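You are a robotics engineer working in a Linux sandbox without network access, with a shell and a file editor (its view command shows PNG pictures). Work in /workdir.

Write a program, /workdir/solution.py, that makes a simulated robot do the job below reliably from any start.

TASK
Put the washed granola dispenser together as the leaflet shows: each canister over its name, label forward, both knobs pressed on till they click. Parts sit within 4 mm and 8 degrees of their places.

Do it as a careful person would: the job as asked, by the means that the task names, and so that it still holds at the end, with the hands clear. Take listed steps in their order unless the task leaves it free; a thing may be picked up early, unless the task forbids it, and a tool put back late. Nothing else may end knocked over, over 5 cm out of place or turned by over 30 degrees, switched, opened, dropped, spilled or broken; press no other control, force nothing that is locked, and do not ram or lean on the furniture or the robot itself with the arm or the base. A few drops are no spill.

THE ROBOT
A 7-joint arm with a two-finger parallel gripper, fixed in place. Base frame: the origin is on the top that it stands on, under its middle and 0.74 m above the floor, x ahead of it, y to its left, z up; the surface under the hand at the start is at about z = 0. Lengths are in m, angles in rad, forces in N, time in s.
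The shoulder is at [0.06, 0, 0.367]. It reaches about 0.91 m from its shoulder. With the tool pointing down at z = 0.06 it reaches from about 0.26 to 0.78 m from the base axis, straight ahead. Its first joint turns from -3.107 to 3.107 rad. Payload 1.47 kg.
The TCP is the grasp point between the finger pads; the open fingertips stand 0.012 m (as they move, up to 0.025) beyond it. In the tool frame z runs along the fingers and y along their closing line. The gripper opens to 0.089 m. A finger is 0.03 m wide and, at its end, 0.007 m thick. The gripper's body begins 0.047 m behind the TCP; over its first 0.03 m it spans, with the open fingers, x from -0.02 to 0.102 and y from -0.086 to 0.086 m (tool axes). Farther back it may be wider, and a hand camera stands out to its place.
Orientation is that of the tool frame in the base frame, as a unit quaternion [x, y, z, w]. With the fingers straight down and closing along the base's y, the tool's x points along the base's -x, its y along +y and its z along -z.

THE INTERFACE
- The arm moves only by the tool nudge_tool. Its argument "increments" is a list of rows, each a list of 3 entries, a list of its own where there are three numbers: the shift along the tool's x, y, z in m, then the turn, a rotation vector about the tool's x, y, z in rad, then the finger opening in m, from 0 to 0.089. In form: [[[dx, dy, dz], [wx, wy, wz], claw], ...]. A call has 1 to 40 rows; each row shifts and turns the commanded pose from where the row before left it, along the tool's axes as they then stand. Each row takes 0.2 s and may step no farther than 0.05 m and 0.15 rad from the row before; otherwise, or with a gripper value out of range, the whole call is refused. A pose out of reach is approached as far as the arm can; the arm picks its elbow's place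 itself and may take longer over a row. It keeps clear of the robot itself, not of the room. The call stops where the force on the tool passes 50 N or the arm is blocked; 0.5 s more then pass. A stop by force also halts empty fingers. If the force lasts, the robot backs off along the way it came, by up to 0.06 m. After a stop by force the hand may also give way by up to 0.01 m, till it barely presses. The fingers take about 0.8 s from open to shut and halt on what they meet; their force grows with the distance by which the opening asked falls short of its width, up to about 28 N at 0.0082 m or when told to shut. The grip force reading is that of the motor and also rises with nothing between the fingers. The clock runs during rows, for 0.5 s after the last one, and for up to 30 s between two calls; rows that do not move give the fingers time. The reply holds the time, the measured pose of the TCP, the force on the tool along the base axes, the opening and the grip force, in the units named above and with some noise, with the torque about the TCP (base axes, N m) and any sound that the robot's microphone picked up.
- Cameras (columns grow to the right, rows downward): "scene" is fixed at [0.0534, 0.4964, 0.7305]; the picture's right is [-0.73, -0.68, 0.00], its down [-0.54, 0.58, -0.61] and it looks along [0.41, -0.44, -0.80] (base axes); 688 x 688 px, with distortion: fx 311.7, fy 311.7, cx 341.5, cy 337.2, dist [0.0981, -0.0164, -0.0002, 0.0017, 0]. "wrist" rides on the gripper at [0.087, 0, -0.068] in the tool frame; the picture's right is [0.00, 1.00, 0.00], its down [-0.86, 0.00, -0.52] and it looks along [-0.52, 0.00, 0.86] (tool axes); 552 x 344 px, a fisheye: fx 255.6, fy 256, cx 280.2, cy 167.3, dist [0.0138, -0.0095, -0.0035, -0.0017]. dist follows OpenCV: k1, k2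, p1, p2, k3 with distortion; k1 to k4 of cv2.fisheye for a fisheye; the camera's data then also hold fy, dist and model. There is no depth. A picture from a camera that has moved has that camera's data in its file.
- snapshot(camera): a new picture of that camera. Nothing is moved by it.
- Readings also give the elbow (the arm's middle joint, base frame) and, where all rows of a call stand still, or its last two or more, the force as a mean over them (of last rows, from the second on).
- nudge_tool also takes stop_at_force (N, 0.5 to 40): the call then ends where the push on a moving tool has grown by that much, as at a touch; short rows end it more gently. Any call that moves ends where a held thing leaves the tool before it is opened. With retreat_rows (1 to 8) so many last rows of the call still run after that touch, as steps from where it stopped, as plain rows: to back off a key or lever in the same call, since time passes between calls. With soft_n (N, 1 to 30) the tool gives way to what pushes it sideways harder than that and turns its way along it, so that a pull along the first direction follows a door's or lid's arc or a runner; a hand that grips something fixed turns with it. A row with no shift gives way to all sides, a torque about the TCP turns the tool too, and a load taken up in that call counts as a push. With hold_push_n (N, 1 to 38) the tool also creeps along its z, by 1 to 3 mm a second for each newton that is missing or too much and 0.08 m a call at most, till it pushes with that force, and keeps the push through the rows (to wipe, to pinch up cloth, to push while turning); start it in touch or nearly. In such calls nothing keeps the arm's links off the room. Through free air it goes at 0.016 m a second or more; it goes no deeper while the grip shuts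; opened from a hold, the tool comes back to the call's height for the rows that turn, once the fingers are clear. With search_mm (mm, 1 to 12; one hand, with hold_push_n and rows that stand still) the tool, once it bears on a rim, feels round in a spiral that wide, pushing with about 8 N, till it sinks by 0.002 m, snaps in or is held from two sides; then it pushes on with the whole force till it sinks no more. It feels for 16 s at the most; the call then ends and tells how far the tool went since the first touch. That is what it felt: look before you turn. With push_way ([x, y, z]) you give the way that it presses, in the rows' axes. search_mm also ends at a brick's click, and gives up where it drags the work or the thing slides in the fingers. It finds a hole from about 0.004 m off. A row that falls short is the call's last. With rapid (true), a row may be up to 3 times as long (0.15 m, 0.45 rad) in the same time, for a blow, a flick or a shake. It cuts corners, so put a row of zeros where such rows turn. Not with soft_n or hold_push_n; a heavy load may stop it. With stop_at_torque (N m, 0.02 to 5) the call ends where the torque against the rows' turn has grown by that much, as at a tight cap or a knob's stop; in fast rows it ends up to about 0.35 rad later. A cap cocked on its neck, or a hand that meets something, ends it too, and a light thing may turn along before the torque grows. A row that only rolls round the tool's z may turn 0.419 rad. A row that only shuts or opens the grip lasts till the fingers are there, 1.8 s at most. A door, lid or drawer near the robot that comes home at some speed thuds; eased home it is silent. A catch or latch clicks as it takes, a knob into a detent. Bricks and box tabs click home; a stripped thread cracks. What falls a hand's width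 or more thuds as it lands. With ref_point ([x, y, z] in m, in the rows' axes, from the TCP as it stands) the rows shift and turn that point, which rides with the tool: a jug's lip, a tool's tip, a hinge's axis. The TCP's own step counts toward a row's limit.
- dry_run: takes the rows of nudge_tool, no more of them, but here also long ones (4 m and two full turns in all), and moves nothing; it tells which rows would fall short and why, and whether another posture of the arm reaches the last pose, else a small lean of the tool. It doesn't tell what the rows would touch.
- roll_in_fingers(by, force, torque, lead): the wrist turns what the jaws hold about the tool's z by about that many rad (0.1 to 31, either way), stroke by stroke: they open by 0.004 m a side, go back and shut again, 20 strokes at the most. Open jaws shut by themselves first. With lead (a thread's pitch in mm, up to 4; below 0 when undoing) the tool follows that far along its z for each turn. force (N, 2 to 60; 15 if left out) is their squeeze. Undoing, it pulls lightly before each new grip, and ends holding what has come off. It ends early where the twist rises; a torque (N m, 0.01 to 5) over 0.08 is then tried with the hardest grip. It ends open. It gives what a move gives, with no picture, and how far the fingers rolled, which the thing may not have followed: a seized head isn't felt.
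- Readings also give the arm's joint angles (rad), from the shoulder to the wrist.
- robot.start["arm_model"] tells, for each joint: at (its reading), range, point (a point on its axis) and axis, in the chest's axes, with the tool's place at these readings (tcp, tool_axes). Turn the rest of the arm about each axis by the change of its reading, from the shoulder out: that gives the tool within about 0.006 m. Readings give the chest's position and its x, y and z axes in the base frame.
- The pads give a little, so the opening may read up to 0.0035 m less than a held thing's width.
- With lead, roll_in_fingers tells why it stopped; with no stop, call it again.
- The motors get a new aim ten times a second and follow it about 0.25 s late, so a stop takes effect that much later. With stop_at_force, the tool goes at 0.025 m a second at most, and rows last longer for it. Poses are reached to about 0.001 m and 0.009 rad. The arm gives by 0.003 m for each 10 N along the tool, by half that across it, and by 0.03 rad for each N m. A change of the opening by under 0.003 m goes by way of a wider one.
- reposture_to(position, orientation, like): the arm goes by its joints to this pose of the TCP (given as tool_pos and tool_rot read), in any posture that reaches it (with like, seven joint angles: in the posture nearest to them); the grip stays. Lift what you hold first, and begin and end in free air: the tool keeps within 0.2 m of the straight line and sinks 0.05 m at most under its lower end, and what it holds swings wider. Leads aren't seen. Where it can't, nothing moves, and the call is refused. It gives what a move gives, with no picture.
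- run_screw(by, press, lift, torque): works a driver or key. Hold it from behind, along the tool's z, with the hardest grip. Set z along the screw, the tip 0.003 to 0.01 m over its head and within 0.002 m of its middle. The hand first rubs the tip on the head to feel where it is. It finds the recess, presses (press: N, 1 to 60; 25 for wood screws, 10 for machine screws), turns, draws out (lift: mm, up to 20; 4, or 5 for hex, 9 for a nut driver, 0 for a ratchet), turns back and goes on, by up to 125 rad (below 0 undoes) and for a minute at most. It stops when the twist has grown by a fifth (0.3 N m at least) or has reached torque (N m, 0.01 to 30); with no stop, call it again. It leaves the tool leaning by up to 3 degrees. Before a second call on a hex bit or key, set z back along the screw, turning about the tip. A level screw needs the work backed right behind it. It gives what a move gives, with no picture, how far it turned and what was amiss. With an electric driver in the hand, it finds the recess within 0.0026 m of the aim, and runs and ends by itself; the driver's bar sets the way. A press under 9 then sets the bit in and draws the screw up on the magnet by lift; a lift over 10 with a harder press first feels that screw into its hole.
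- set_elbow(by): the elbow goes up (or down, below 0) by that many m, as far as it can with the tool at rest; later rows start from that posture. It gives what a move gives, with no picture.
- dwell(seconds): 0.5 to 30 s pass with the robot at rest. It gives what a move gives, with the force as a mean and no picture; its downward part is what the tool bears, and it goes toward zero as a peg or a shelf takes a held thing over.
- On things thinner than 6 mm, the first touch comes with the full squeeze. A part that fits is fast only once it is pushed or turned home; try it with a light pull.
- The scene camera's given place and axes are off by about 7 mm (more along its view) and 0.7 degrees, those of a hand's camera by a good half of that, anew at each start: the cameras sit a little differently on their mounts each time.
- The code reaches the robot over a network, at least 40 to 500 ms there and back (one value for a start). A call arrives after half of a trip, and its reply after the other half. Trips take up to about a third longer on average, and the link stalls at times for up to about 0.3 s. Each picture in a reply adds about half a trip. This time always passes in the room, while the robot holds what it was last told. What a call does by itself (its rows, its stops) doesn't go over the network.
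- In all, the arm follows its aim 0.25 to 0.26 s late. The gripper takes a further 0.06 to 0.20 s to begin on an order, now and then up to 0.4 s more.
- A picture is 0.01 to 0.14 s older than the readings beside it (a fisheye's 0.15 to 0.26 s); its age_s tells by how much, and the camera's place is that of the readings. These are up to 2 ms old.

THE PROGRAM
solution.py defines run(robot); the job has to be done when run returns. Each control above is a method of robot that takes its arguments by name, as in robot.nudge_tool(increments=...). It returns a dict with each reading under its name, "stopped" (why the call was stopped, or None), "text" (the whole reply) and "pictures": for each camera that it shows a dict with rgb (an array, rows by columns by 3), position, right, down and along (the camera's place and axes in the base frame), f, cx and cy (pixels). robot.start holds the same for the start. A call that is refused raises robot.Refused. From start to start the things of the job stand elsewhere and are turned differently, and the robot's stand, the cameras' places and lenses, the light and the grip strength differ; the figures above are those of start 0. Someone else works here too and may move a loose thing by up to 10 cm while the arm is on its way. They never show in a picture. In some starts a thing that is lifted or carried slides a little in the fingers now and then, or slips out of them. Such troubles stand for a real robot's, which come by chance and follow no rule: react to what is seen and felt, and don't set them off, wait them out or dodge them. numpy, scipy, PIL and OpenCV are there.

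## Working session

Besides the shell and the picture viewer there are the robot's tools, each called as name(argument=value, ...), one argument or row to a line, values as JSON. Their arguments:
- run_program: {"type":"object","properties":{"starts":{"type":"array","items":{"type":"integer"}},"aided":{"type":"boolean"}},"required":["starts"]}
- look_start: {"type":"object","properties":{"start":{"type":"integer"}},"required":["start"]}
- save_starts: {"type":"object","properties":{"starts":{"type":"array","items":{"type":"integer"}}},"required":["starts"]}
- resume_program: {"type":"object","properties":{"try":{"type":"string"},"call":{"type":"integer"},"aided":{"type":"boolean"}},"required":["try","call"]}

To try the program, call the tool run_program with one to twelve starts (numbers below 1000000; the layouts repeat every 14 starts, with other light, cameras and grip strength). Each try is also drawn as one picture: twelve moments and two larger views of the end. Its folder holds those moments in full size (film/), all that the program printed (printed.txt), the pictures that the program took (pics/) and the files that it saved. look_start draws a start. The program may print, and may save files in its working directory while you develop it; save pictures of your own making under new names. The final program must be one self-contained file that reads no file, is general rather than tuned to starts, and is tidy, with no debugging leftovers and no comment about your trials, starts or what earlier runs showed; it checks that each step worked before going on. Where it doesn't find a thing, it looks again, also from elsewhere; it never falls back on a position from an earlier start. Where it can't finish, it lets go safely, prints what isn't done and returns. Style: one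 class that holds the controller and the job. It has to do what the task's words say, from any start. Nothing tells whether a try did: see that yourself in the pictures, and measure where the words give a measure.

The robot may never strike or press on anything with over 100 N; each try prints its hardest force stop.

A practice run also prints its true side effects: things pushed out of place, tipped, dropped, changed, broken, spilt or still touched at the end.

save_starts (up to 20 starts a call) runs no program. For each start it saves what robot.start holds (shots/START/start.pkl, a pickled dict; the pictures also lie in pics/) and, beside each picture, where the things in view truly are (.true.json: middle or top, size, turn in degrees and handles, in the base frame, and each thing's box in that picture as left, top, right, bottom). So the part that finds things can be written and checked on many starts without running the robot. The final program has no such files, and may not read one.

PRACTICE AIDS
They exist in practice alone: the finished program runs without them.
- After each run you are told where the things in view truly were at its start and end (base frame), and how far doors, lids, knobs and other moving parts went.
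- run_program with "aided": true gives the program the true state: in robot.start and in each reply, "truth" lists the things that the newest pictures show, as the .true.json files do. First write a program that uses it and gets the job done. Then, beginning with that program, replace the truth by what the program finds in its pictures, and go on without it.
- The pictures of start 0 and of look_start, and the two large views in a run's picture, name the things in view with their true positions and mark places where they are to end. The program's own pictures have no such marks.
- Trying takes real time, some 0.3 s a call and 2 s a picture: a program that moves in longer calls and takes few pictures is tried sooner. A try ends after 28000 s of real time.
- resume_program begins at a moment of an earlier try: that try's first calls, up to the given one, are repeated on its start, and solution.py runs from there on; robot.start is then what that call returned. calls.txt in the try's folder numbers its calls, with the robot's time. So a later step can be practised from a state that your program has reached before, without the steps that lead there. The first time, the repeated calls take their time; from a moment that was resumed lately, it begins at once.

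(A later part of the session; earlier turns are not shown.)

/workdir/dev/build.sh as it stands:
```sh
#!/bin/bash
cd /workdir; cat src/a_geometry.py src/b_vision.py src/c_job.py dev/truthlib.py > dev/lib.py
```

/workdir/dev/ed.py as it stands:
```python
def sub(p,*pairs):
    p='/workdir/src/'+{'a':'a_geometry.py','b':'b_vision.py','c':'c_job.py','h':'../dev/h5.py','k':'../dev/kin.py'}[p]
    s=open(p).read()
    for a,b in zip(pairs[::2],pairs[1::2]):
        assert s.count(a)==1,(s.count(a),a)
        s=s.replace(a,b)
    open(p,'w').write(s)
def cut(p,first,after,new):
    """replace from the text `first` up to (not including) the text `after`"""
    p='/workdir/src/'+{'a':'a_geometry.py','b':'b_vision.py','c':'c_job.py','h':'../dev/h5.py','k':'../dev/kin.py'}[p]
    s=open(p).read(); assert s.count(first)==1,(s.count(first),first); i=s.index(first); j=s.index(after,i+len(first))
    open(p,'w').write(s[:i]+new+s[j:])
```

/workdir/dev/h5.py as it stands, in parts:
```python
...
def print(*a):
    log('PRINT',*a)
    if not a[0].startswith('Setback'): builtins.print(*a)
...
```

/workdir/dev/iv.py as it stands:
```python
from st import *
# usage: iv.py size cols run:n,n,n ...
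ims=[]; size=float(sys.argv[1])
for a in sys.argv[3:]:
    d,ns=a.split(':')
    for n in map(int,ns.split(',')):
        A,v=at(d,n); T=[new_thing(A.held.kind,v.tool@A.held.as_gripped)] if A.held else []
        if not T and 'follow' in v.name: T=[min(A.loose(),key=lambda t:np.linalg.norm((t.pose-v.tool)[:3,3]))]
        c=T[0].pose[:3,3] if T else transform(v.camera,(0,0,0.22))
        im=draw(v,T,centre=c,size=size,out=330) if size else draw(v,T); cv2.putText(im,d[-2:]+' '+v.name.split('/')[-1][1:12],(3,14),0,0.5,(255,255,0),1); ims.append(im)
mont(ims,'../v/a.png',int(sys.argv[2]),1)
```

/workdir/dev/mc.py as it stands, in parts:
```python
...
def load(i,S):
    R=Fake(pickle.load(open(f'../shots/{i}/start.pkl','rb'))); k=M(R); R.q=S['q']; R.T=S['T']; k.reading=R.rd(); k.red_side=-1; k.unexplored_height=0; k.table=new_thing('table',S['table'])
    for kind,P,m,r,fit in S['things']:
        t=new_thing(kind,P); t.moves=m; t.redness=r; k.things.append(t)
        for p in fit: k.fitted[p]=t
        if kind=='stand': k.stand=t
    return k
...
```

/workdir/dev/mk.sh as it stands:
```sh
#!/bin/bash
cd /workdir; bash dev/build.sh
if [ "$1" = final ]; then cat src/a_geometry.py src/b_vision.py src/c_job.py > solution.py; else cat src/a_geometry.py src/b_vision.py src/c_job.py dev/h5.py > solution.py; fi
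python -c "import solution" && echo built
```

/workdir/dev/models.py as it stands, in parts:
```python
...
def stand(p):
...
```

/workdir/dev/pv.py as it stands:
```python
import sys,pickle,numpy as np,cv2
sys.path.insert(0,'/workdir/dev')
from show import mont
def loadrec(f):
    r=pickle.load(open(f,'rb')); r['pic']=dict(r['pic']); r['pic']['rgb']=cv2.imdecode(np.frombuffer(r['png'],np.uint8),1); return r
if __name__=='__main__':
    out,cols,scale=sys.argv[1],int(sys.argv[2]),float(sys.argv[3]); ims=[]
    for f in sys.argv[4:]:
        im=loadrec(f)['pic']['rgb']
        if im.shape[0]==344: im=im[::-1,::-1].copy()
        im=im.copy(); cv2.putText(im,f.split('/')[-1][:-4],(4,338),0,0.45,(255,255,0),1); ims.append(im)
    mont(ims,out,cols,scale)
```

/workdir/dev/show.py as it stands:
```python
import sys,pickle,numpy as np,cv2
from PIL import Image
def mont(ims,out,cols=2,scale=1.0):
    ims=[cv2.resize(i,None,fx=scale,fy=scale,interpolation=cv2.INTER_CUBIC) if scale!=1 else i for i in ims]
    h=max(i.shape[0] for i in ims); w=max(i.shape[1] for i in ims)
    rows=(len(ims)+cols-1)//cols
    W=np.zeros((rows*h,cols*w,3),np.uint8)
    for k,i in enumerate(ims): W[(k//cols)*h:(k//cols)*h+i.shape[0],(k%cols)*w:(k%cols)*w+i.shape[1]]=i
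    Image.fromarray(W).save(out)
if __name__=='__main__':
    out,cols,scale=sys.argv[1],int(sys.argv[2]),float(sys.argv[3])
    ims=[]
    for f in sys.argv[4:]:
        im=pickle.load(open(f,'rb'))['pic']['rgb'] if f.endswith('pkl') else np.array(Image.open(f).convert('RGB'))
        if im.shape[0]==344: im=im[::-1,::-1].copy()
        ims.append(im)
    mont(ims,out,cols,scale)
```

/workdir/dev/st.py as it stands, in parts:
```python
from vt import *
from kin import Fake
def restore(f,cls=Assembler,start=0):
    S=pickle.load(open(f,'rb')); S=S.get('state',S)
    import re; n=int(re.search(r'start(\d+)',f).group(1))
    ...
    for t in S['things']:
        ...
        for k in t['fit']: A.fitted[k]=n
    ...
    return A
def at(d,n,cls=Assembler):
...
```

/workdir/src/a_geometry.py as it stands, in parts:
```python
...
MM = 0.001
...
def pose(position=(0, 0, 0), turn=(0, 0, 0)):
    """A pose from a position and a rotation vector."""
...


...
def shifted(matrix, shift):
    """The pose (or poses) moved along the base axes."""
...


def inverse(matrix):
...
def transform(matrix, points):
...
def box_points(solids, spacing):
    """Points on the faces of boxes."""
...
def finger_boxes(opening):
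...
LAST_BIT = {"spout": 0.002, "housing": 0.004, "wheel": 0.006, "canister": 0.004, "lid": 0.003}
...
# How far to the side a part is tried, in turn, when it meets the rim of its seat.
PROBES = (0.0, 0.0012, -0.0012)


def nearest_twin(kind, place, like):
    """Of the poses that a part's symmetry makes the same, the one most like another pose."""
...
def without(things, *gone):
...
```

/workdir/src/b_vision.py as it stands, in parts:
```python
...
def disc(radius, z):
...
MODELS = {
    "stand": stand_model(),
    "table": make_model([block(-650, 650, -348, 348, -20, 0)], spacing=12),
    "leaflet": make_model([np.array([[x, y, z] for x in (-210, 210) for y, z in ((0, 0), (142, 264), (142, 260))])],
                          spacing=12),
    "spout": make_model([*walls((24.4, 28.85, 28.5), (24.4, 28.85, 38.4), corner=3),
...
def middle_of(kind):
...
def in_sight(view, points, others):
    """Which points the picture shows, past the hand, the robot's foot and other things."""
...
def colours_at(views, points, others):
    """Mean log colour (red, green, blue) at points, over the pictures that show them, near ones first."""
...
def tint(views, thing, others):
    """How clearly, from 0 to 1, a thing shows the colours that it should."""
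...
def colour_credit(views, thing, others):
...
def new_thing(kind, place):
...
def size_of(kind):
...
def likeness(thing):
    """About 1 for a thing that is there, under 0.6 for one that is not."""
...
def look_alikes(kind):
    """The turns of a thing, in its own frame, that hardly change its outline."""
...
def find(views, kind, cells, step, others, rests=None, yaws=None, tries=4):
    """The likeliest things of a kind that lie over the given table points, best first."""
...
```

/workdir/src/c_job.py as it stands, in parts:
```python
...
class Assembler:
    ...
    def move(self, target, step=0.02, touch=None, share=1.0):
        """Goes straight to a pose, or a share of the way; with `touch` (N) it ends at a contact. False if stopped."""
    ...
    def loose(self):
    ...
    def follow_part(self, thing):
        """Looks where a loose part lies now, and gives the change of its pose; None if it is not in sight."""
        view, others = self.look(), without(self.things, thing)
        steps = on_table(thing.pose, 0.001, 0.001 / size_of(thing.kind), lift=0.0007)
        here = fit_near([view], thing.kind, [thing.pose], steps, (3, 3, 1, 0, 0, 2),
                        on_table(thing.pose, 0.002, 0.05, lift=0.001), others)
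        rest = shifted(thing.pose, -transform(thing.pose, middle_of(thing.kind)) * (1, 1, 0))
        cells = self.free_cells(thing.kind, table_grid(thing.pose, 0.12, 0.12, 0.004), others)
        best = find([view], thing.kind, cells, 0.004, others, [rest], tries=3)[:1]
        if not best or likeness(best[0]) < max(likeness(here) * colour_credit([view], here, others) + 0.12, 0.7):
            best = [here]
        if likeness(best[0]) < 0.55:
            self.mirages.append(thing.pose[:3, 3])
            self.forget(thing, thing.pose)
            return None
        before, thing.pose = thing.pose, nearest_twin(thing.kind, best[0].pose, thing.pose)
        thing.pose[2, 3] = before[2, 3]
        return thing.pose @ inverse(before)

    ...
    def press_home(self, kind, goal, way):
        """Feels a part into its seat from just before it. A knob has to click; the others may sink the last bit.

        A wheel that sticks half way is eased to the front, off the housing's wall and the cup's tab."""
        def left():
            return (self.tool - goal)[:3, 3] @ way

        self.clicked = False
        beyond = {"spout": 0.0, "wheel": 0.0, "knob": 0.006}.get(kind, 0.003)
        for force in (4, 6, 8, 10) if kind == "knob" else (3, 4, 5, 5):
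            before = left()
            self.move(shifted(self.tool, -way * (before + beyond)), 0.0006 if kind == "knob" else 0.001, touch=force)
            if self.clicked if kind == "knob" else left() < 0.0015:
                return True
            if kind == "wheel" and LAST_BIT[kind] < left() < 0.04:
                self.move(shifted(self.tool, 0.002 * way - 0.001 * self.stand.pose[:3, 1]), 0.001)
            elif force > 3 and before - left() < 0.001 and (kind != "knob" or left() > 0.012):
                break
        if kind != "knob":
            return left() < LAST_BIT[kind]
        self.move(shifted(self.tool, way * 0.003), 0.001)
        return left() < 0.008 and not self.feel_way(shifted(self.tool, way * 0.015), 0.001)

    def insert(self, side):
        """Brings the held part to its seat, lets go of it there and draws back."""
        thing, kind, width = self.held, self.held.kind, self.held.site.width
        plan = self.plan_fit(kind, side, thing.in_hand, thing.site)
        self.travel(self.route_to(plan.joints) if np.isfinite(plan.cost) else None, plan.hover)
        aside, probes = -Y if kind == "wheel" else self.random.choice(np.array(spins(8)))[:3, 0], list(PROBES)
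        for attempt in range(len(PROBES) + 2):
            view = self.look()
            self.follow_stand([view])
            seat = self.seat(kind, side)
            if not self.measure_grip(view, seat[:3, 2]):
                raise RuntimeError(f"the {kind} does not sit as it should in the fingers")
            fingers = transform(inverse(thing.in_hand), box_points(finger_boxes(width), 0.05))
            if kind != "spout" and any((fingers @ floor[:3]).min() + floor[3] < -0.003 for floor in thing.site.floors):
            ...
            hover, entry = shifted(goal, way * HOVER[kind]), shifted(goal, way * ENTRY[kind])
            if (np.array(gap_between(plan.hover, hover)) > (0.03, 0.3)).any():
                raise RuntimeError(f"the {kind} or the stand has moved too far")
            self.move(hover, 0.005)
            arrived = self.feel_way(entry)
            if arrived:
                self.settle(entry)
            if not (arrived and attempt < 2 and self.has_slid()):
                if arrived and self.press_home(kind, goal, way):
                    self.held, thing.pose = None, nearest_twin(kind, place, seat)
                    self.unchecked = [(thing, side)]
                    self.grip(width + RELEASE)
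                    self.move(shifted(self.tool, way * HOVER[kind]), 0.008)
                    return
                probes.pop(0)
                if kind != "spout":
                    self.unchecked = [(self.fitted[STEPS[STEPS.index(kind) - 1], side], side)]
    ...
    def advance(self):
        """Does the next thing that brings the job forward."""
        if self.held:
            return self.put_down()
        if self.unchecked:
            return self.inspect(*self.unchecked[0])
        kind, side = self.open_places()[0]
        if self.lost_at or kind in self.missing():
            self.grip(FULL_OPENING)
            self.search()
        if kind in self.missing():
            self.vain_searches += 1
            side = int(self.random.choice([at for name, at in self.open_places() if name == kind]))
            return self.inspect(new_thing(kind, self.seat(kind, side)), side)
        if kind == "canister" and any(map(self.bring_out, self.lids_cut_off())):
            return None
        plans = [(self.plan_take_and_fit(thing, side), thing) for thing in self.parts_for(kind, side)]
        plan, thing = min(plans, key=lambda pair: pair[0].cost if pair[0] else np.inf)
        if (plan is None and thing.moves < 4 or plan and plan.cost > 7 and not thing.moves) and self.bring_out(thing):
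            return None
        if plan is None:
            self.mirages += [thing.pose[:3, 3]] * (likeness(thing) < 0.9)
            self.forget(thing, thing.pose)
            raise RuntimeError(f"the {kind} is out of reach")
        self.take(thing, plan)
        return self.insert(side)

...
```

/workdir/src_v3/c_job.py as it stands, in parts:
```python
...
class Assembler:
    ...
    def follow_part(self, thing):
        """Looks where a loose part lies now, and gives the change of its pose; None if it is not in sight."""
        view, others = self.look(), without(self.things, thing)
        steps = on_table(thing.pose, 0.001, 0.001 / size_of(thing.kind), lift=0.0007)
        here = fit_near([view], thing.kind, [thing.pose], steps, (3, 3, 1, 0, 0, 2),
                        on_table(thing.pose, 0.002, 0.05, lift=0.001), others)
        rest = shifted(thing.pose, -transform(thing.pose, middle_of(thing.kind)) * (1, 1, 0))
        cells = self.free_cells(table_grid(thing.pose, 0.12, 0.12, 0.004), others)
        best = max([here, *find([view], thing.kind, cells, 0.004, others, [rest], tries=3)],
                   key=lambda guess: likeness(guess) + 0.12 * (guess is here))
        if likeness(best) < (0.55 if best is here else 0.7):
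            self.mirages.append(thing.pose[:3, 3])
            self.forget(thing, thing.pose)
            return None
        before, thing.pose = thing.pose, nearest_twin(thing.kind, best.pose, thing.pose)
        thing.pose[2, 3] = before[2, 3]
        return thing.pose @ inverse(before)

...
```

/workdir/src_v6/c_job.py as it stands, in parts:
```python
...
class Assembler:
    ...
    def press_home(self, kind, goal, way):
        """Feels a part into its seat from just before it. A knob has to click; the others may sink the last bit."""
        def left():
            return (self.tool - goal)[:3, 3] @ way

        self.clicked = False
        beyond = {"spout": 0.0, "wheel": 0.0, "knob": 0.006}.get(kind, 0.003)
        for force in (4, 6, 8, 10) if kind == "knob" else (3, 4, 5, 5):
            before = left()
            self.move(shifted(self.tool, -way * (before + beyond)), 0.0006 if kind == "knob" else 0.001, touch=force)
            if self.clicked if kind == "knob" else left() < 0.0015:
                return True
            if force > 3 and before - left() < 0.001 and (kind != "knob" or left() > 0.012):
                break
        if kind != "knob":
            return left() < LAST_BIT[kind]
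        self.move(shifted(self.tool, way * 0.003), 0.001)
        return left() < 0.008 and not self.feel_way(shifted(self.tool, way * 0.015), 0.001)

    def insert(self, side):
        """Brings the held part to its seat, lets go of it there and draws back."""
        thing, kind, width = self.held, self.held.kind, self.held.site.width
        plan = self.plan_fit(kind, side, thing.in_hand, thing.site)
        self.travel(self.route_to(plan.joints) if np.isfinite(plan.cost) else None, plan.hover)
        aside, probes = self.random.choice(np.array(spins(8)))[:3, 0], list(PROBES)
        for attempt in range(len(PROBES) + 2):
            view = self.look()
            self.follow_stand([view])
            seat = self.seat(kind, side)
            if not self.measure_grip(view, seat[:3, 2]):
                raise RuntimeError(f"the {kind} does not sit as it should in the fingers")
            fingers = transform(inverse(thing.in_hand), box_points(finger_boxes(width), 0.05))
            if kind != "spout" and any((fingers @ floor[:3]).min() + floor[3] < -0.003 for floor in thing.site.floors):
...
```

```bash
cd /workdir && grep -n -B12 -A8 "press wheel False left 19" runs/026_start61/log.txt | cut -c1-250; grep -A22 "press wheel False left 38" runs/026_start61/log.txt | cut -c1-250; grep press_home runs/026_start61/calls2.txt | cut -c1-170 | sed -n 5,30p;  echo; grep -B1 press_home runs/026_start62/calls2.txt | cut -c1-190 | sed -n 14,30p; cd dev; ./py iv.py 700 2 026_start54:70,71
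```

```text
90-ADV 295
91-TAKE wheel [0.245 0.014 0.019] cost 3.299 lean 34 t 468.4 call 295 cpu 81
92-   p054_follow_part follow wheel 1.292 err [ 0.4  0.1 -0.6] yaw -0.4 tilt 0/90 like [(0.91, 191), (0.91, 191), (0.91, 177), (0.65, 116)] 
93-   p055_follow_part follow wheel 0.816 err [ 1.1  0.2 -0.6] yaw 0.1 tilt 0/90 like [(0.82, 189), (0.7, 189), (0.69, 178), (0.17, 101)] 
94-   gripped 0.008
95-   p056_insert hand 1 steady 0.78 err [-0.3 -0.1  0.4] slid 0.72 err [-0.1 -0.1 -0.1] shift [ 0.1 -0.3 -0.9] turn 0.8
96-   p057_measure_grip hand 2 steady 0.81 err [ 0.8 -0.   0.2] slid 0.76 err [ 0.8 -0.1 -0.7] shift [-0.1 -0.3 -1. ] turn 0.2
97-   p058_has_slid hand 1 steady 0.75 err [-0.2 -0.7  0.4] slid 0.81 err [-0.2 -0.9 -0. ] shift [-0.3 -0.3 -0.3] turn 0.2
98-   STOP 329 nudge_tool 40 3 move/press_home/press_home/insert/insert t 536.3 [0.3289, -0.1149, 0.1974] F [-0.6, -0.8, 0.5] op 0.0079 27.9 stopped in row 27: the force on the tool changed by as much as was asked; the commanded pose now lies on the 
99-   STOP 331 nudge_tool 28 4 move/press_home/press_home/insert/insert t 539.0 [0.3288, -0.1143, 0.1972] F [-0.6, 0.0, -0.4] op 0.0079 28.4 stopped in row 5: the force on the tool changed by as much as was asked; the commanded pose now lies on the r
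100-   STOP 333 nudge_tool 28 5 move/press_home/press_home/insert/insert t 541.9 [0.3289, -0.1141, 0.1974] F [-0.8, 0.0, 0.2] op 0.0079 28.3 stopped in row 5: the force on the tool changed by as much as was asked; the commanded pose now lies on the r
101-   STOP 335 nudge_tool 28 5 move/press_home/press_home/insert/insert t 546.2 [0.3294, -0.1118, 0.1894] F [-0.1, -0.6, -0.2] op 0.0079 28.2 stopped in row 13: the force on the tool changed by as much as was asked; the commanded pose now lies on th
102:   press wheel False left 19.336 clicked False
103-   p059_insert hand 1 steady 0.70 err [ 0.4 -0.3  0.2] slid 0.75 err [ 0.5 -0.4  0. ] shift [-0.3 -0.1 -0.2] turn 1.7
104-   p060_measure_grip hand 2 steady 0.74 err [ 0.4 -0.3  0.2] slid 0.77 err [ 0.5 -0.4  0.1] shift [-0.3 -0.2 -0.1] turn 1.3
105-   p061_has_slid hand 1 steady 0.82 err [-0.3 -0.3  0.3] slid 0.83 err [-0.3 -0.4  0.1] shift [-0.1 -0.2 -0.3] turn 0.1
106-   STOP 350 nudge_tool 40 3 move/press_home/press_home/insert/insert t 577.9 [0.3297, -0.115, 0.21] F [0.3, -0.1, 1.0] op 0.0079 27.8 stopped in row 15: the force on the tool changed by as much as was asked; the commanded pose now lies on the r [
107-   STOP 352 nudge_tool 40 4 move/press_home/press_home/insert/insert t 580.8 [0.3299, -0.1139, 0.2096] F [0.4, 0.1, 1.0] op 0.0079 28.1 stopped in row 6: the force on the tool changed by as much as was asked; the commanded pose now lies on the ro
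108-   STOP 354 nudge_tool 40 5 move/press_home/press_home/insert/insert t 584.0 [0.3303, -0.1126, 0.2081] F [-0.5, 1.3, -0.6] op 0.0079 27.6 stopped in row 7: the force on the tool changed by as much as was asked; the commanded pose now lies on the 
109-   STOP 356 nudge_tool 39 5 move/press_home/press_home/insert/insert t 587.0 [0.3299, -0.1118, 0.208] F [1.0, 0.0, 0.7] op 0.0079 27.8 stopped in row 6: the force on the tool changed by as much as was asked; the commanded pose now lies on the ro 
110-   press wheel False left 38.234 clicked False
   press wheel False left 38.234 clicked False
   p062_insert hand 1 steady 0.80 err [-0.2 -0.2  0.3] slid 0.84 err [-0.3 -0.4 -0.2] shift [-0.3 -0.3 -1.3] turn 1.4
   STOP 366 nudge_tool 10 3 move/press_home/press_home/insert/insert t 609.4 [0.3285, -0.1193, 0.1771] F [-0.1, 0.4, -1.1] op 0.0079 26.9 stopped in row 7: the force on the tool changed by as much as was asked; the commanded pose now lies on the ro [
   STOP 367 nudge_tool 6 4 move/press_home/press_home/insert/insert t 610.9 [0.3294, -0.1193, 0.1752] F [-0.5, 1.7, -0.2] op 0.0079 27.9 stopped in row 4: the force on the tool changed by as much as was asked; the commanded pose now lies on the ro []
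   STOP 368 nudge_tool 4 5 move/press_home/press_home/insert/insert t 612.2 [0.3293, -0.1192, 0.1751] F [-0.2, -0.5, 0.1] op 0.0079 28.2 stopped in row 4: the force on the tool changed by as much as was asked; the commanded pose now lies on the ro []
   press wheel True left 3.218 clicked False
ADV 370
   p064_inspect seated housing True misfit 0.882 0.33 err [-0.2  0.2  0.1] yaw -0.1 tilt 0/0 like 0.984 2
   p064_inspect seated wheel True misfit 1.013 0.144 err [-0.9  0.2  0.4] yaw 0.1 tilt 34/90 like 0.874 2
ADV 375
TAKE knob [0.389 0.055 0.   ] cost 2.252 lean 48 t 621.3 call 375 cpu 116
   p065_follow_part follow knob 0.385 err [ 1.1  1.  -0.5] yaw 4.9 tilt 0/0 like [(1.16, 72), (0.7, 72), (0.54, 48), (0.06, 69)] 
   p066_follow_part follow knob 0.516 err [ 0.7  0.8 -0.5] yaw -1.2 tilt 0/0 like [(1.03, 72), (0.53, 72), (0.4, 48), (0.06, 73)] 
   gripped 0.034
   REFUSED 392 reposture_to it found no way there; nothing moved
   p067_insert hand 1 steady 0.91 err [-1.   0.6 -0.6] slid 0.88 err [-0.7  1.  -0.5] shift [-0.2  0.9  1. ] turn 1.7
   p068_has_slid hand 1 steady 0.90 err [-1.4  0.8 -0.7] slid 0.91 err [-0.7  1.  -1.3] shift [ 0.6  0.4 -0.7] turn 1.2
   STOP 405 nudge_tool 40 4 move/press_home/press_home/insert/insert t 677.5 [0.4728, -0.0952, 0.1578] F [0.4, 0.3, 0.4] op 0.0338 27.9 stopped in row 28: the force on the tool changed by as much as was asked; the commanded pose now lies on the r []
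   STOP 406 nudge_tool 23 6 move/press_home/press_home/insert/insert t 682.2 [0.4732, -0.1031, 0.1578] F [0.1, 0.7, 0.5] op 0.0338 27.5 stopped in row 20: the force on the tool changed by as much as was asked; the commanded pose now lies on the r []
   STOP 407 nudge_tool 10 8 move/press_home/press_home/insert/insert t 685.0 [0.473, -0.1043, 0.1581] F [-0.7, -0.2, 2.4] op 0.0338 27.7 stopped in row 10: the force on the tool changed by as much as was asked; the commanded pose now lies on the r ['
   press knob True left -1.685 clicked True
ADV 409
   p070_inspect seated housing True misfit 1.3 0.277 err [-0.7  0.4  0. ] yaw 0.2 tilt 0/0 like 0.955 2
287 nudge_tool 40 3 move/press_home/press_home/insert/insert t 457.9 [0.473, -0.114, 0.1724] F [-0.6, -1.0, -1.3] op 0.0076 27.9 None [] [-0.031, 0.119, -0.147, 2.421, -0
288 nudge_tool 10 3 move/press_home/press_home/insert/insert t 460.4 [0.4733, -0.1131, 0.1615] F [-0.7, 0.7, -0.5] op 0.0076 28.0 None [] [-0.031, 0.147, -0.15, 2.424, -0
329 nudge_tool 40 3 move/press_home/press_home/insert/insert t 536.3 [0.3289, -0.1149, 0.1974] F [-0.6, -0.8, 0.5] op 0.0079 27.9 stopped in row 27: the force on the tool
330 nudge_tool 3 None move/press_home/press_home/insert/insert t 537.5 [0.3287, -0.1139, 0.1988] F [-0.2, -0.5, -0.7] op 0.0079 28.4 None [] [-0.335, -0.346, -0.143, 2.78
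331 nudge_tool 28 4 move/press_home/press_home/insert/insert t 539.0 [0.3288, -0.1143, 0.1972] F [-0.6, 0.0, -0.4] op 0.0079 28.4 stopped in row 5: the force on the tool 
332 nudge_tool 3 None move/press_home/press_home/insert/insert t 540.2 [0.3287, -0.1134, 0.1989] F [0.5, -0.1, -0.8] op 0.0079 28.1 None [] [-0.335, -0.347, -0.143, 2.784
333 nudge_tool 28 5 move/press_home/press_home/insert/insert t 541.9 [0.3289, -0.1141, 0.1974] F [-0.8, 0.0, 0.2] op 0.0079 28.3 stopped in row 5: the force on the tool c
334 nudge_tool 3 None move/press_home/press_home/insert/insert t 543.0 [0.3291, -0.113, 0.199] F [-0.6, 0.2, -0.1] op 0.0079 28.2 None [] [-0.335, -0.347, -0.141, 2.784, 
335 nudge_tool 28 5 move/press_home/press_home/insert/insert t 546.2 [0.3294, -0.1118, 0.1894] F [-0.1, -0.6, -0.2] op 0.0079 28.2 stopped in row 13: the force on the too
336 nudge_tool 3 None move/press_home/press_home/insert/insert t 547.4 [0.3295, -0.1109, 0.1911] F [0.3, -0.6, -0.9] op 0.0079 28.0 None [] [-0.328, -0.326, -0.14, 2.794,
350 nudge_tool 40 3 move/press_home/press_home/insert/insert t 577.9 [0.3297, -0.115, 0.21] F [0.3, -0.1, 1.0] op 0.0079 27.8 stopped in row 15: the force on the tool cha
351 nudge_tool 3 None move/press_home/press_home/insert/insert t 579.1 [0.3298, -0.1137, 0.2117] F [0.8, 0.2, -0.7] op 0.0079 28.3 None [] [-0.347, -0.384, -0.131, 2.772,
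352 nudge_tool 40 4 move/press_home/press_home/insert/insert t 580.8 [0.3299, -0.1139, 0.2096] F [0.4, 0.1, 1.0] op 0.0079 28.1 stopped in row 6: the force on the tool ch
353 nudge_tool 3 None move/press_home/press_home/insert/insert t 581.9 [0.3302, -0.1125, 0.2117] F [-0.3, -0.5, -0.2] op 0.0079 28.4 None [] [-0.346, -0.386, -0.127, 2.77
354 nudge_tool 40 5 move/press_home/press_home/insert/insert t 584.0 [0.3303, -0.1126, 0.2081] F [-0.5, 1.3, -0.6] op 0.0079 27.6 stopped in row 7: the force on the tool 
355 nudge_tool 3 None move/press_home/press_home/insert/insert t 585.2 [0.3294, -0.1125, 0.2107] F [-0.5, -0.1, -1.3] op 0.0079 27.4 None [] [-0.347, -0.386, -0.126, 2.77
356 nudge_tool 39 5 move/press_home/press_home/insert/insert t 587.0 [0.3299, -0.1118, 0.208] F [1.0, 0.0, 0.7] op 0.0079 27.8 stopped in row 6: the force on the tool cha
357 nudge_tool 3 None move/press_home/press_home/insert/insert t 588.1 [0.3295, -0.1117, 0.2101] F [-0.1, 0.5, -0.3] op 0.0079 27.9 None [] [-0.346, -0.387, -0.124, 2.779
365 nudge_tool 40 3 move/press_home/press_home/insert/insert t 607.4 [0.3295, -0.1195, 0.1823] F [-0.3, 1.1, 1.4] op 0.0079 28.0 None [] [-0.337, -0.276, -0.161, 2.782, 0
366 nudge_tool 10 3 move/press_home/press_home/insert/insert t 609.4 [0.3285, -0.1193, 0.1771] F [-0.1, 0.4, -1.1] op 0.0079 26.9 stopped in row 7: the force on the tool 
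367 nudge_tool 6 4 move/press_home/press_home/insert/insert t 610.9 [0.3294, -0.1193, 0.1752] F [-0.5, 1.7, -0.2] op 0.0079 27.9 stopped in row 4: the force on the tool c
368 nudge_tool 4 5 move/press_home/press_home/insert/insert t 612.2 [0.3293, -0.1192, 0.1751] F [-0.2, -0.5, 0.1] op 0.0079 28.2 stopped in row 4: the force on the tool c
405 nudge_tool 40 4 move/press_home/press_home/insert/insert t 677.5 [0.4728, -0.0952, 0.1578] F [0.4, 0.3, 0.4] op 0.0338 27.9 stopped in row 28: the force on the tool c
406 nudge_tool 23 6 move/press_home/press_home/insert/insert t 682.2 [0.4732, -0.1031, 0.1578] F [0.1, 0.7, 0.5] op 0.0338 27.5 stopped in row 20: the force on the tool c
407 nudge_tool 10 8 move/press_home/press_home/insert/insert t 685.0 [0.473, -0.1043, 0.1581] F [-0.7, -0.2, 2.4] op 0.0338 27.7 stopped in row 10: the force on the tool 
443 nudge_tool 40 4 move/press_home/press_home/insert/insert t 742.3 [0.3289, -0.1001, 0.1522] F [-0.8, -0.9, 0.9] op 0.0356 28.6 stopped in row 33: the force on the tool

--
229 dwell 0 None look/<lambda>/has_slid/insert/insert t 437.2 [0.464, 0.2732, 0.214] F [-0.3, -0.3, -1.0] op 0.0076 27.9 None ['mean force: [0.13, -0.23, -0.58]'] [0.454, 0.262, 0.038, 2.053
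231 nudge_tool 40 3 move/press_home/press_home/insert/insert t 449.9 [0.4639, 0.274, 0.1725] F [-0.2, 0.1, -0.9] op 0.0076 27.9 None [] [0.449, 0.34, 0.052, 2.079, 0.342, 0.836, -2.107]
232 nudge_tool 10 3 move/press_home/press_home/insert/insert t 452.8 [0.4643, 0.2737, 0.162] F [-0.3, -0.8, -0.5] op 0.0076 28.2 None [] [0.447, 0.361, 0.056, 2.082, 0.347, 0.812, -2.115]
--
265 dwell 0 None look/<lambda>/has_slid/insert/insert t 515.6 [0.3631, 0.1723, 0.2149] F [0.3, 0.3, -0.5] op 0.0075 28.3 None ['mean force: [0.15, -0.03, -0.68]'] [0.374, -0.136, 0.002, 2.53
267 nudge_tool 40 3 move/press_home/press_home/insert/insert t 528.5 [0.3632, 0.1724, 0.1725] F [-0.6, 0.7, -1.6] op 0.0075 28.3 None [] [0.384, -0.033, 0.009, 2.574, 0.394, 0.75, -2.285]
268 nudge_tool 11 3 move/press_home/press_home/insert/insert t 531.6 [0.3633, 0.1723, 0.1613] F [-0.3, -0.2, -0.6] op 0.0075 27.4 None [] [0.386, 0.0, 0.01, 2.578, 0.412, 0.716, -2.306]
--
301 dwell 0 None look/<lambda>/has_slid/insert/insert t 596.8 [0.4861, 0.2524, 0.1576] F [-0.6, -0.4, 0.7] op 0.0334 27.8 None ['mean force: [-0.24, 0.1, -0.31]'] [0.229, 0.593, 0.049, 1.81,
303 nudge_tool 40 4 move/press_home/press_home/insert/insert t 606.5 [0.4715, 0.2666, 0.1576] F [1.8, -1.7, 0.7] op 0.0334 27.7 None ['heard: snap'] [0.251, 0.564, 0.063, 1.861, 0.663, 1.187
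304 nudge_tool 5 4 move/press_home/press_home/insert/insert t 608.6 [0.4713, 0.2665, 0.1576] F [5.3, -2.8, -1.1] op 0.0334 28.1 None [] [0.253, 0.564, 0.063, 1.861, 0.661, 1.187, 0.672]
--
371 dwell 0 None look/<lambda>/has_slid/insert/insert t 749.4 [0.3858, 0.1499, 0.158] F [0.4, -0.3, -0.5] op 0.0335 27.5 None ['mean force: [-0.25, 0.09, -0.27]'] [0.086, 0.291, 0.026, 2.279
373 nudge_tool 40 4 move/press_home/press_home/insert/insert t 759.0 [0.3698, 0.1651, 0.1576] F [1.2, -1.1, 1.7] op 0.0335 27.3 None ['heard: snap'] [0.108, 0.258, 0.049, 2.334, 0.635, 1.126
374 nudge_tool 7 4 move/press_home/press_home/insert/insert t 761.1 [0.3697, 0.1654, 0.1578] F [1.4, -1.6, 1.1] op 0.0335 27.5 stopped in row 6: the force on the tool changed by as much as w
--
```

View /workdir/v/a.png

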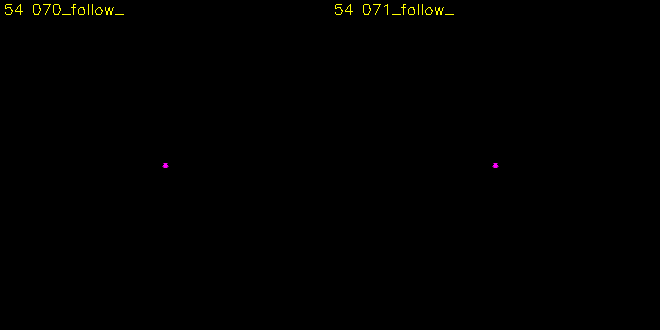

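```bash
cd /workdir/dev && cat iv.py; cat st.py; cat > w5.py <<'EOF'
from vt import *
import ast
d='../runs/026_start61'
calls={int(l.split()[0]):l for l in open(d+'/calls2.txt')}
for n in (56,58,59,61,62,63,64):
    r=pickle.load(open(glob.glob(d+'/p%03d_*'%n)[0],'rb'))
    T={}
    st=[t for t in r['state']['things'] if t['kind']=='stand'][0]['pose']
    S=inverse(st)
    out=[]
    for t in r['truth']:
        if t['name'] in('paddle wheel','wheel housing'):
            c=transform(S,t['centre'])*1000
            if c[0]>0 and c[2]>100: out.append((t['name'][:6],np.round(c,1).tolist(),t['yaw'],t['tilt']))
    h=[t for t in r['state']['things'] if t['held']]
    print(n,r['call'],'tcp',np.round(1000*transform(S,r['tool'][:3,3]),1),out)
    if h:
        P=S@r['tool']@h[0]['in_hand']; print('   believed vanes',np.round(1000*P[:3,3],1),'axes',np.round(P[:3,:3],2).tolist())
        f=transform(S@r['tool'],box_points(finger_boxes(0.008),0.05)); f=1000*(f-P[:3,3]); print('   fingers rel wheel: ymax',f[:,1].max().round(1),'zmin',f[:,2].min().round(1), 'tool axes',np.round((S@r['tool'])[:3,:3],2).tolist())
    print('   housing belief',[np.round(1000*(S@t['pose'])[:3,3],1) for t in r['state']['things'] if t['kind']=='housing'])
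EOF
./py w5.py
```

```text
from st import *
# usage: iv.py size cols run:n,n,n ...
ims=[]; size=float(sys.argv[1])
for a in sys.argv[3:]:
    d,ns=a.split(':')
    for n in map(int,ns.split(',')):
        A,v=at(d,n); T=[new_thing(A.held.kind,v.tool@A.held.as_gripped)] if A.held else []
        if not T and 'follow' in v.name: T=[min(A.loose(),key=lambda t:np.linalg.norm((t.pose-v.tool)[:3,3]))]
        c=T[0].pose[:3,3] if T else transform(v.camera,(0,0,0.22))
        im=draw(v,T,centre=c,size=size,out=330) if size else draw(v,T); cv2.putText(im,d[-2:]+' '+v.name.split('/')[-1][1:12],(3,14),0,0.5,(255,255,0),1); ims.append(im)
mont(ims,'../v/a.png',int(sys.argv[2]),1)
from vt import *
from kin import Fake
def restore(f,cls=Assembler,start=0):
    S=pickle.load(open(f,'rb')); S=S.get('state',S)
    import re; n=int(re.search(r'start(\d+)',f).group(1))
    R=Fake(pickle.load(open(f'/workdir/shots/{n%14}/start.pkl','rb'))); A=cls(R); A.reading=S['reading']; R.q=A.joints; R.T=A.tool; R.op=A.opening=S['opening']
    A.mount_error=S['mount_error']; A.red_side=S['red_side']; A.unexplored_height=S['unexplored']; A.table=new_thing('table',S['table']) if S['table'] is not None else None
    for t in S['things']:
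        n=new_thing(t['kind'],t['pose']); n.moves=t['moves']; n.redness=t['redness']; A.things.append(n)
        for k in t['fit']: A.fitted[k]=n
        if t['held']: A.held=n; n.in_hand=t['in_hand']; n.as_gripped=t["as_gripped"]; n.site=GRIP_SITES[n.kind][t['site']]; R.w=n.site.width
        if n.kind=='stand': A.stand=n
    return A
def at(d,n,cls=Assembler):
    f=glob.glob(f'/workdir/runs/{d}/p{n:03d}_*.pkl')[0]; A=restore(f,cls); return A,rview(f,A.mount_error)
56 318 tcp [ 72.1 -54.7 249.2] [('wheel ', [72.0, -2.2, 150.0], -180.0, 0), ('paddle', [72.0, -12.2, 228.0], -180.0, 90)]
   believed vanes [ 72.2  -2.6 227.4] axes [[0.83, 0.0, 0.56], [0.0, 1.0, -0.0], [-0.56, 0.0, 0.83]]
   fingers rel wheel: ymax -34.6 zmin -5.1 tool axes [[0.0, 1.0, 0.0], [0.99, -0.0, -0.14], [-0.14, 0.0, -0.99]]
   housing belief [array([-72. ,  -2. , 125.4]), array([ 71.6,  -2.5, 125.3])]
58 328 tcp [ 71.8 -55.3 222.3] [('wheel ', [72.0, -2.2, 150.0], -180.0, 0), ('paddle', [72.0, -13.2, 201.0], 180.0, 90)]
   believed vanes [ 71.4  -3.2 200.8] axes [[0.83, -0.0, 0.57], [0.0, 1.0, -0.0], [-0.57, 0.0, 0.83]]
   fingers rel wheel: ymax -34.5 zmin -5.4 tool axes [[-0.0, 1.0, -0.01], [0.99, 0.0, -0.14], [-0.14, -0.01, -0.99]]
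   housing belief [array([-72. ,  -2. , 125.4]), array([ 71.6,  -2.5, 125.3])]
59 339 tcp [ 71.9 -60.6 246.5] [('wheel ', [72.0, -1.2, 150.0], 180.0, 0), ('paddle', [72.0, -19.2, 225.0], 180.0, 90)]
   believed vanes [ 71.7  -8.5 225. ] axes [[0.83, -0.0, 0.56], [0.0, 1.0, -0.0], [-0.56, 0.0, 0.83]]
   fingers rel wheel: ymax -34.5 zmin -5.3 tool axes [[-0.0, 1.0, 0.0], [0.99, 0.0, -0.14], [-0.14, 0.0, -0.99]]
   housing belief [array([-72. ,  -2. , 125.4]), array([ 71.6,  -2.5, 125.3])]
61 349 tcp [ 71.8 -55.4 222.1] [('wheel ', [72.0, -1.2, 150.0], 180.0, 0), ('paddle', [72.0, -13.2, 201.0], 180.0, 90)]
   believed vanes [ 71.8  -3.6 200.7] axes [[0.83, 0.01, 0.56], [-0.0, 1.0, -0.01], [-0.56, 0.01, 0.83]]
   fingers rel wheel: ymax -34.3 zmin -5.4 tool axes [[0.01, 1.0, -0.0], [0.99, -0.01, -0.13], [-0.13, -0.0, -0.99]]
   housing belief [array([-72. ,  -2. , 125.4]), array([ 71.6,  -2.5, 125.3])]
62 360 tcp [ 72.  -60.3 246.7] [('wheel ', [73.0, -1.2, 150.0], -180.0, 0), ('paddle', [72.0, -18.2, 226.0], 180.0, 91)]
   believed vanes [ 72.   -8.5 225.3] axes [[0.83, 0.01, 0.56], [-0.0, 1.0, -0.01], [-0.56, 0.01, 0.83]]
   fingers rel wheel: ymax -34.3 zmin -5.4 tool axes [[0.01, 1.0, -0.0], [0.99, -0.01, -0.13], [-0.13, -0.0, -0.99]]
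   housing belief [array([-72. ,  -2. , 125.4]), array([ 71.6,  -2.5, 125.3])]
63 372 tcp [ 71.9 -51.7 249.8] [('wheel ', [72.0, -1.2, 150.0], -180.0, 0), ('paddle', [72.0, -11.2, 150.0], -180.0, 90)]
   housing belief [array([-72. ,  -2. , 125.4]), array([ 71.6,  -2.5, 125.3])]
64 375 tcp [ 36.3  -1.6 269.1] [('wheel ', [72.0, -1.2, 150.0], -180.0, 0), ('paddle', [72.0, -11.2, 150.0], -180.0, 90)]
   housing belief [array([-72. ,  -2. , 125.4]), array([ 71.6,  -2.5, 125.3])]
```

```bash
cd /workdir/dev && cat > e31.py <<'EOF'
from ed import *
sub('c','''        """Feels a part into its seat from just before it. A knob has to click; the others may sink the last bit.

        A wheel that sticks half way is eased to the front, off the housing's wall and the cup's tab."""
''','''        """Feels a part into its seat from just before it. A knob has to click; the others may sink the last bit."""
''',
'''            if kind == "wheel" and LAST_BIT[kind] < left() < 0.04:
                self.move(shifted(self.tool, 0.002 * way - 0.001 * self.stand.pose[:3, 1]), 0.001)
            elif force > 3''','''            if force > 3''',
'''        aside, probes = -Y if kind == "wheel" else self.random''','''        aside, probes = self.random''',
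'''    def insert(self, side):
''','''    def ease_home(self, kind, goal, way):
        """Presses a part home. A wheel that lands on a wall or on the cup's tab is tried a little along its axis."""
        for shift in WHEEL_PROBES if kind == "wheel" else ():
            if self.press_home(kind, goal, way):
                return True
            height = (self.tool - goal)[:3, 3] @ way + 0.002
            self.move(shifted(goal, way * height + self.stand.pose[:3, 1] * shift), 0.001)
        return self.press_home(kind, goal, way)

    def insert(self, side):
''',
'if arrived and self.press_home(kind, goal, way):','if arrived and self.ease_home(kind, goal, way):',
'''            self.mirages += [thing.pose[:3, 3]] * (likeness(thing) < 0.9)
''','''            if likeness(thing) < 0.9:
                self.mirages.append(thing.pose[:3, 3])
''')
sub('a','''PROBES = (0.0, 0.0012, -0.0012)
''','''PROBES = (0.0, 0.0012, -0.0012)
WHEEL_PROBES = (0.0012, -0.0014, 0.0024, -0.0026)
''')
EOF
./py e31.py; bash build.sh; ./py iv.py 0.09 2 026_start54:70,71; cat > k5.py <<'EOF'
from st import *
for n in (64,65,70,71):
    A,v=at('026_start54',n); t=min(A.loose(),key=lambda t:np.linalg.norm((t.pose-v.tool)[:3,3])); others=without(A.things,t)
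    name,points=MODELS['knob'].colour
    g=colours_at([v],transform(t.pose,points*MM),others)[1]
    around = transform(pose(t.pose[:3, 3] * (1, 1, 0)), disc(1.9 * size_of(t.kind) / MM, 0) * MM)
    cap, socket = (colours_at([v], transform(t.pose, disc(8, z) * MM), [t, *others])[1] for z in (22.2, 0.5))
    print(n,tint([v],t,others),'body',g,'around',colours_at([v],around,others)[1],in_sight(v,around,others).mean(),'cap',cap,'socket',socket)
    f=new_thing('knob',t.pose@look_alikes('knob')[1]); print('   flipped',tint([v],f,others))
EOF
./py k5.py
```

```text
64 0.4014489715286813 body 4.380621806468428 around 4.8412013950799 1.0 cap 5.514110835459945 socket 0.0
   flipped 0.0
65 0.0 body 4.524785549175826 around 4.658632195965193 0.6785714285714286 cap 5.576891575660944 socket 0.0
   flipped -0.0
70 0.5583236458394758 body 3.182249673526453 around 4.080950492303382 1.0 cap 3.5114114964461907 socket 0.0
   flipped 0.4907853030816005
71 0.09588027834875756 body 3.139572391750113 around 3.874790792943092 0.9285714285714286 cap 3.2375125309244916 socket 0.0
   flipped 0.7387243411131754
```

View /workdir/v/a.png

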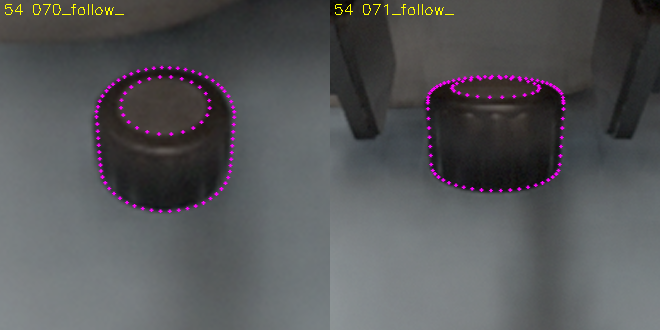

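```bash
cd /workdir/dev && cat > e32.py <<'EOF'
from ed import *
sub('c','''        best = find([view], thing.kind, cells, 0.004, others, [rest], tries=3)[:1]
        if not best or likeness(best[0]) < max(likeness(here) * colour_credit([view], here, others) + 0.12, 0.7):
            best = [here]
        if likeness(best[0]) < 0.55:
''','''        best = max(find([view], thing.kind, cells, 0.004, others, [rest], tries=3), key=likeness, default=here)
        turned_over = best.pose[2, 2] * thing.pose[2, 2] < -0.5
        if likeness(best) < max(likeness(here) * (1 if turned_over else colour_credit([view], here, others)) + 0.12, 0.7):
            best = here
        if likeness(best) < 0.55:
''',
'''        before, thing.pose = thing.pose, nearest_twin(thing.kind, best[0].pose, thing.pose)
        thing.pose[2, 3] = before[2, 3]
''','''        before, thing.pose = thing.pose, nearest_twin(thing.kind, best.pose, thing.pose)
        thing.pose[2, 3] += transform(before - thing.pose, middle_of(thing.kind))[2]
''')
EOF
./py e32.py; cd ..; bash dev/mk.sh; for s in 57 60 63; do grep -B4 -A6 "not where it was" runs/026_start$s/log.txt | cut -c1-220; echo; done
```

```text
built
ADV 49
TAKE spout [ 0.186 -0.528  0.   ] cost 0.797 lean 0 t 85.8 call 49 cpu 34
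   p015_follow_part follow spout 0.501 err [0.5 0.6 0. ] yaw 0.2 tilt 0/0 like [(1.14, 343), (1.12, 343), (0.46, 351), (0.24, 369)] 
   p016_follow_part follow spout 69.619 err [0.  0.5 0. ] yaw -0.0 tilt 0/0 like [(0.28, 357), (1.02, 325), (0.5, 289), (0.27, 162)] 
PRINT Setback: the spout is not where it was.
ADV 61
TAKE spout [ 0.166 -0.462  0.   ] cost 0.853 lean 0 t 125.0 call 61 cpu 35
   p017_follow_part follow spout 0.576 err [-0.1 -0.1  0. ] yaw 0.0 tilt 0/0 like [(1.13, 343), (1.12, 343), (0.57, 350), (0.49, 368)] 
   p018_follow_part follow spout 0.277 err [0.1 0.1 0. ] yaw -0.0 tilt 0/0 like [(0.99, 354), (0.99, 354), (0.59, 162), (0.38, 199)] 
   gripped 0.058
   p019_insert hand 1 steady 1.01 err [-1.4  0.3  0.3] slid 1.03 err [-0.8  0.4 -0.2] shift [ 0.7  0.2 -0.4] turn 0.3

ADV 167
TAKE housing [ 0.189 -0.134  0.   ] cost 1.979 lean 24 t 267.1 call 167 cpu 50
   p033_follow_part follow housing 1.451 err [1.  0.7 0. ] yaw 0.2 tilt 0/0 like [(1.09, 340), (1.08, 340), (0.87, 294), (0.39, 294)] 
   p034_follow_part follow housing 53.394 err [-0.4  1.9  0. ] yaw 0.5 tilt 0/0 like [(0.33, 282), (0.84, 273), (0.76, 196), (0.5, 178)] 
PRINT Setback: the housing is not where it was.
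ADV 180
TAKE housing [ 0.184 -0.082  0.   ] cost 3.488 lean 24 t 289.5 call 180 cpu 51
   p035_follow_part follow housing 2.075 err [ 0.3 -0.1  0. ] yaw -0.3 tilt 0/0 like [(0.95, 362), (0.93, 362), (0.82, 318), (0.55, 323)] 
   p036_follow_part follow housing 0.508 err [-0.1 -0.4  0. ] yaw -0.1 tilt 0/0 like [(0.86, 225), (0.42, 137), (0.49, 65), (0.25, 118)] 
   gripped 0.003
   p037_insert hand 1 steady 0.87 err [-1.   0.2 -0.7] slid 0.87 err [-1.2  0.2 -0.8] shift [-0.4 -0.  -0.1] turn 0.1

ADV 414
TAKE canister [ 0.264 -0.249  0.   ] cost 0.686 lean 0 t 736.3 call 414 cpu 110
   p074_follow_part follow canister 0.559 err [ 0.3 -0.6 -0.5] yaw -0.2 tilt 0/0 like [(1.08, 522), (1.08, 522), (0.49, 526), (0.47, 526)] 
   p075_follow_part follow canister False err [ 79.3 -31.6  -0.5] yaw -3.2 tilt 0/0 like [(0.24, 461), (0.55, 317), (0.53, 317), (0.49, 356)] 
PRINT Setback: the canister is not where it was.
ADV 427
SEARCH ['canister'] [array([ 0.26427191, -0.24963859,  0.        ])]
   p084_check_find check canister [ 0.185 -0.217 -0.   ] 1.046 2038 True err [ 0.1  0.6 -0.6] yaw -0.5 tilt 0/0 [(1.07, 1072), (0.5, 1072), (0.45, 1072), (0.45, 1072)] 
  searched cpu 42.833 missing []
   stand [ 0.5   -0.171  0.   ] like 1.107 14545 err [0.1 0.1 0. ] yaw 0.0 tilt 0/0 0
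   leaflet [ 0.148 -0.343  0.   ] like 1.399 445 err [ 0.5 -3.   0. ] yaw 0.6 tilt 0/0 0
```

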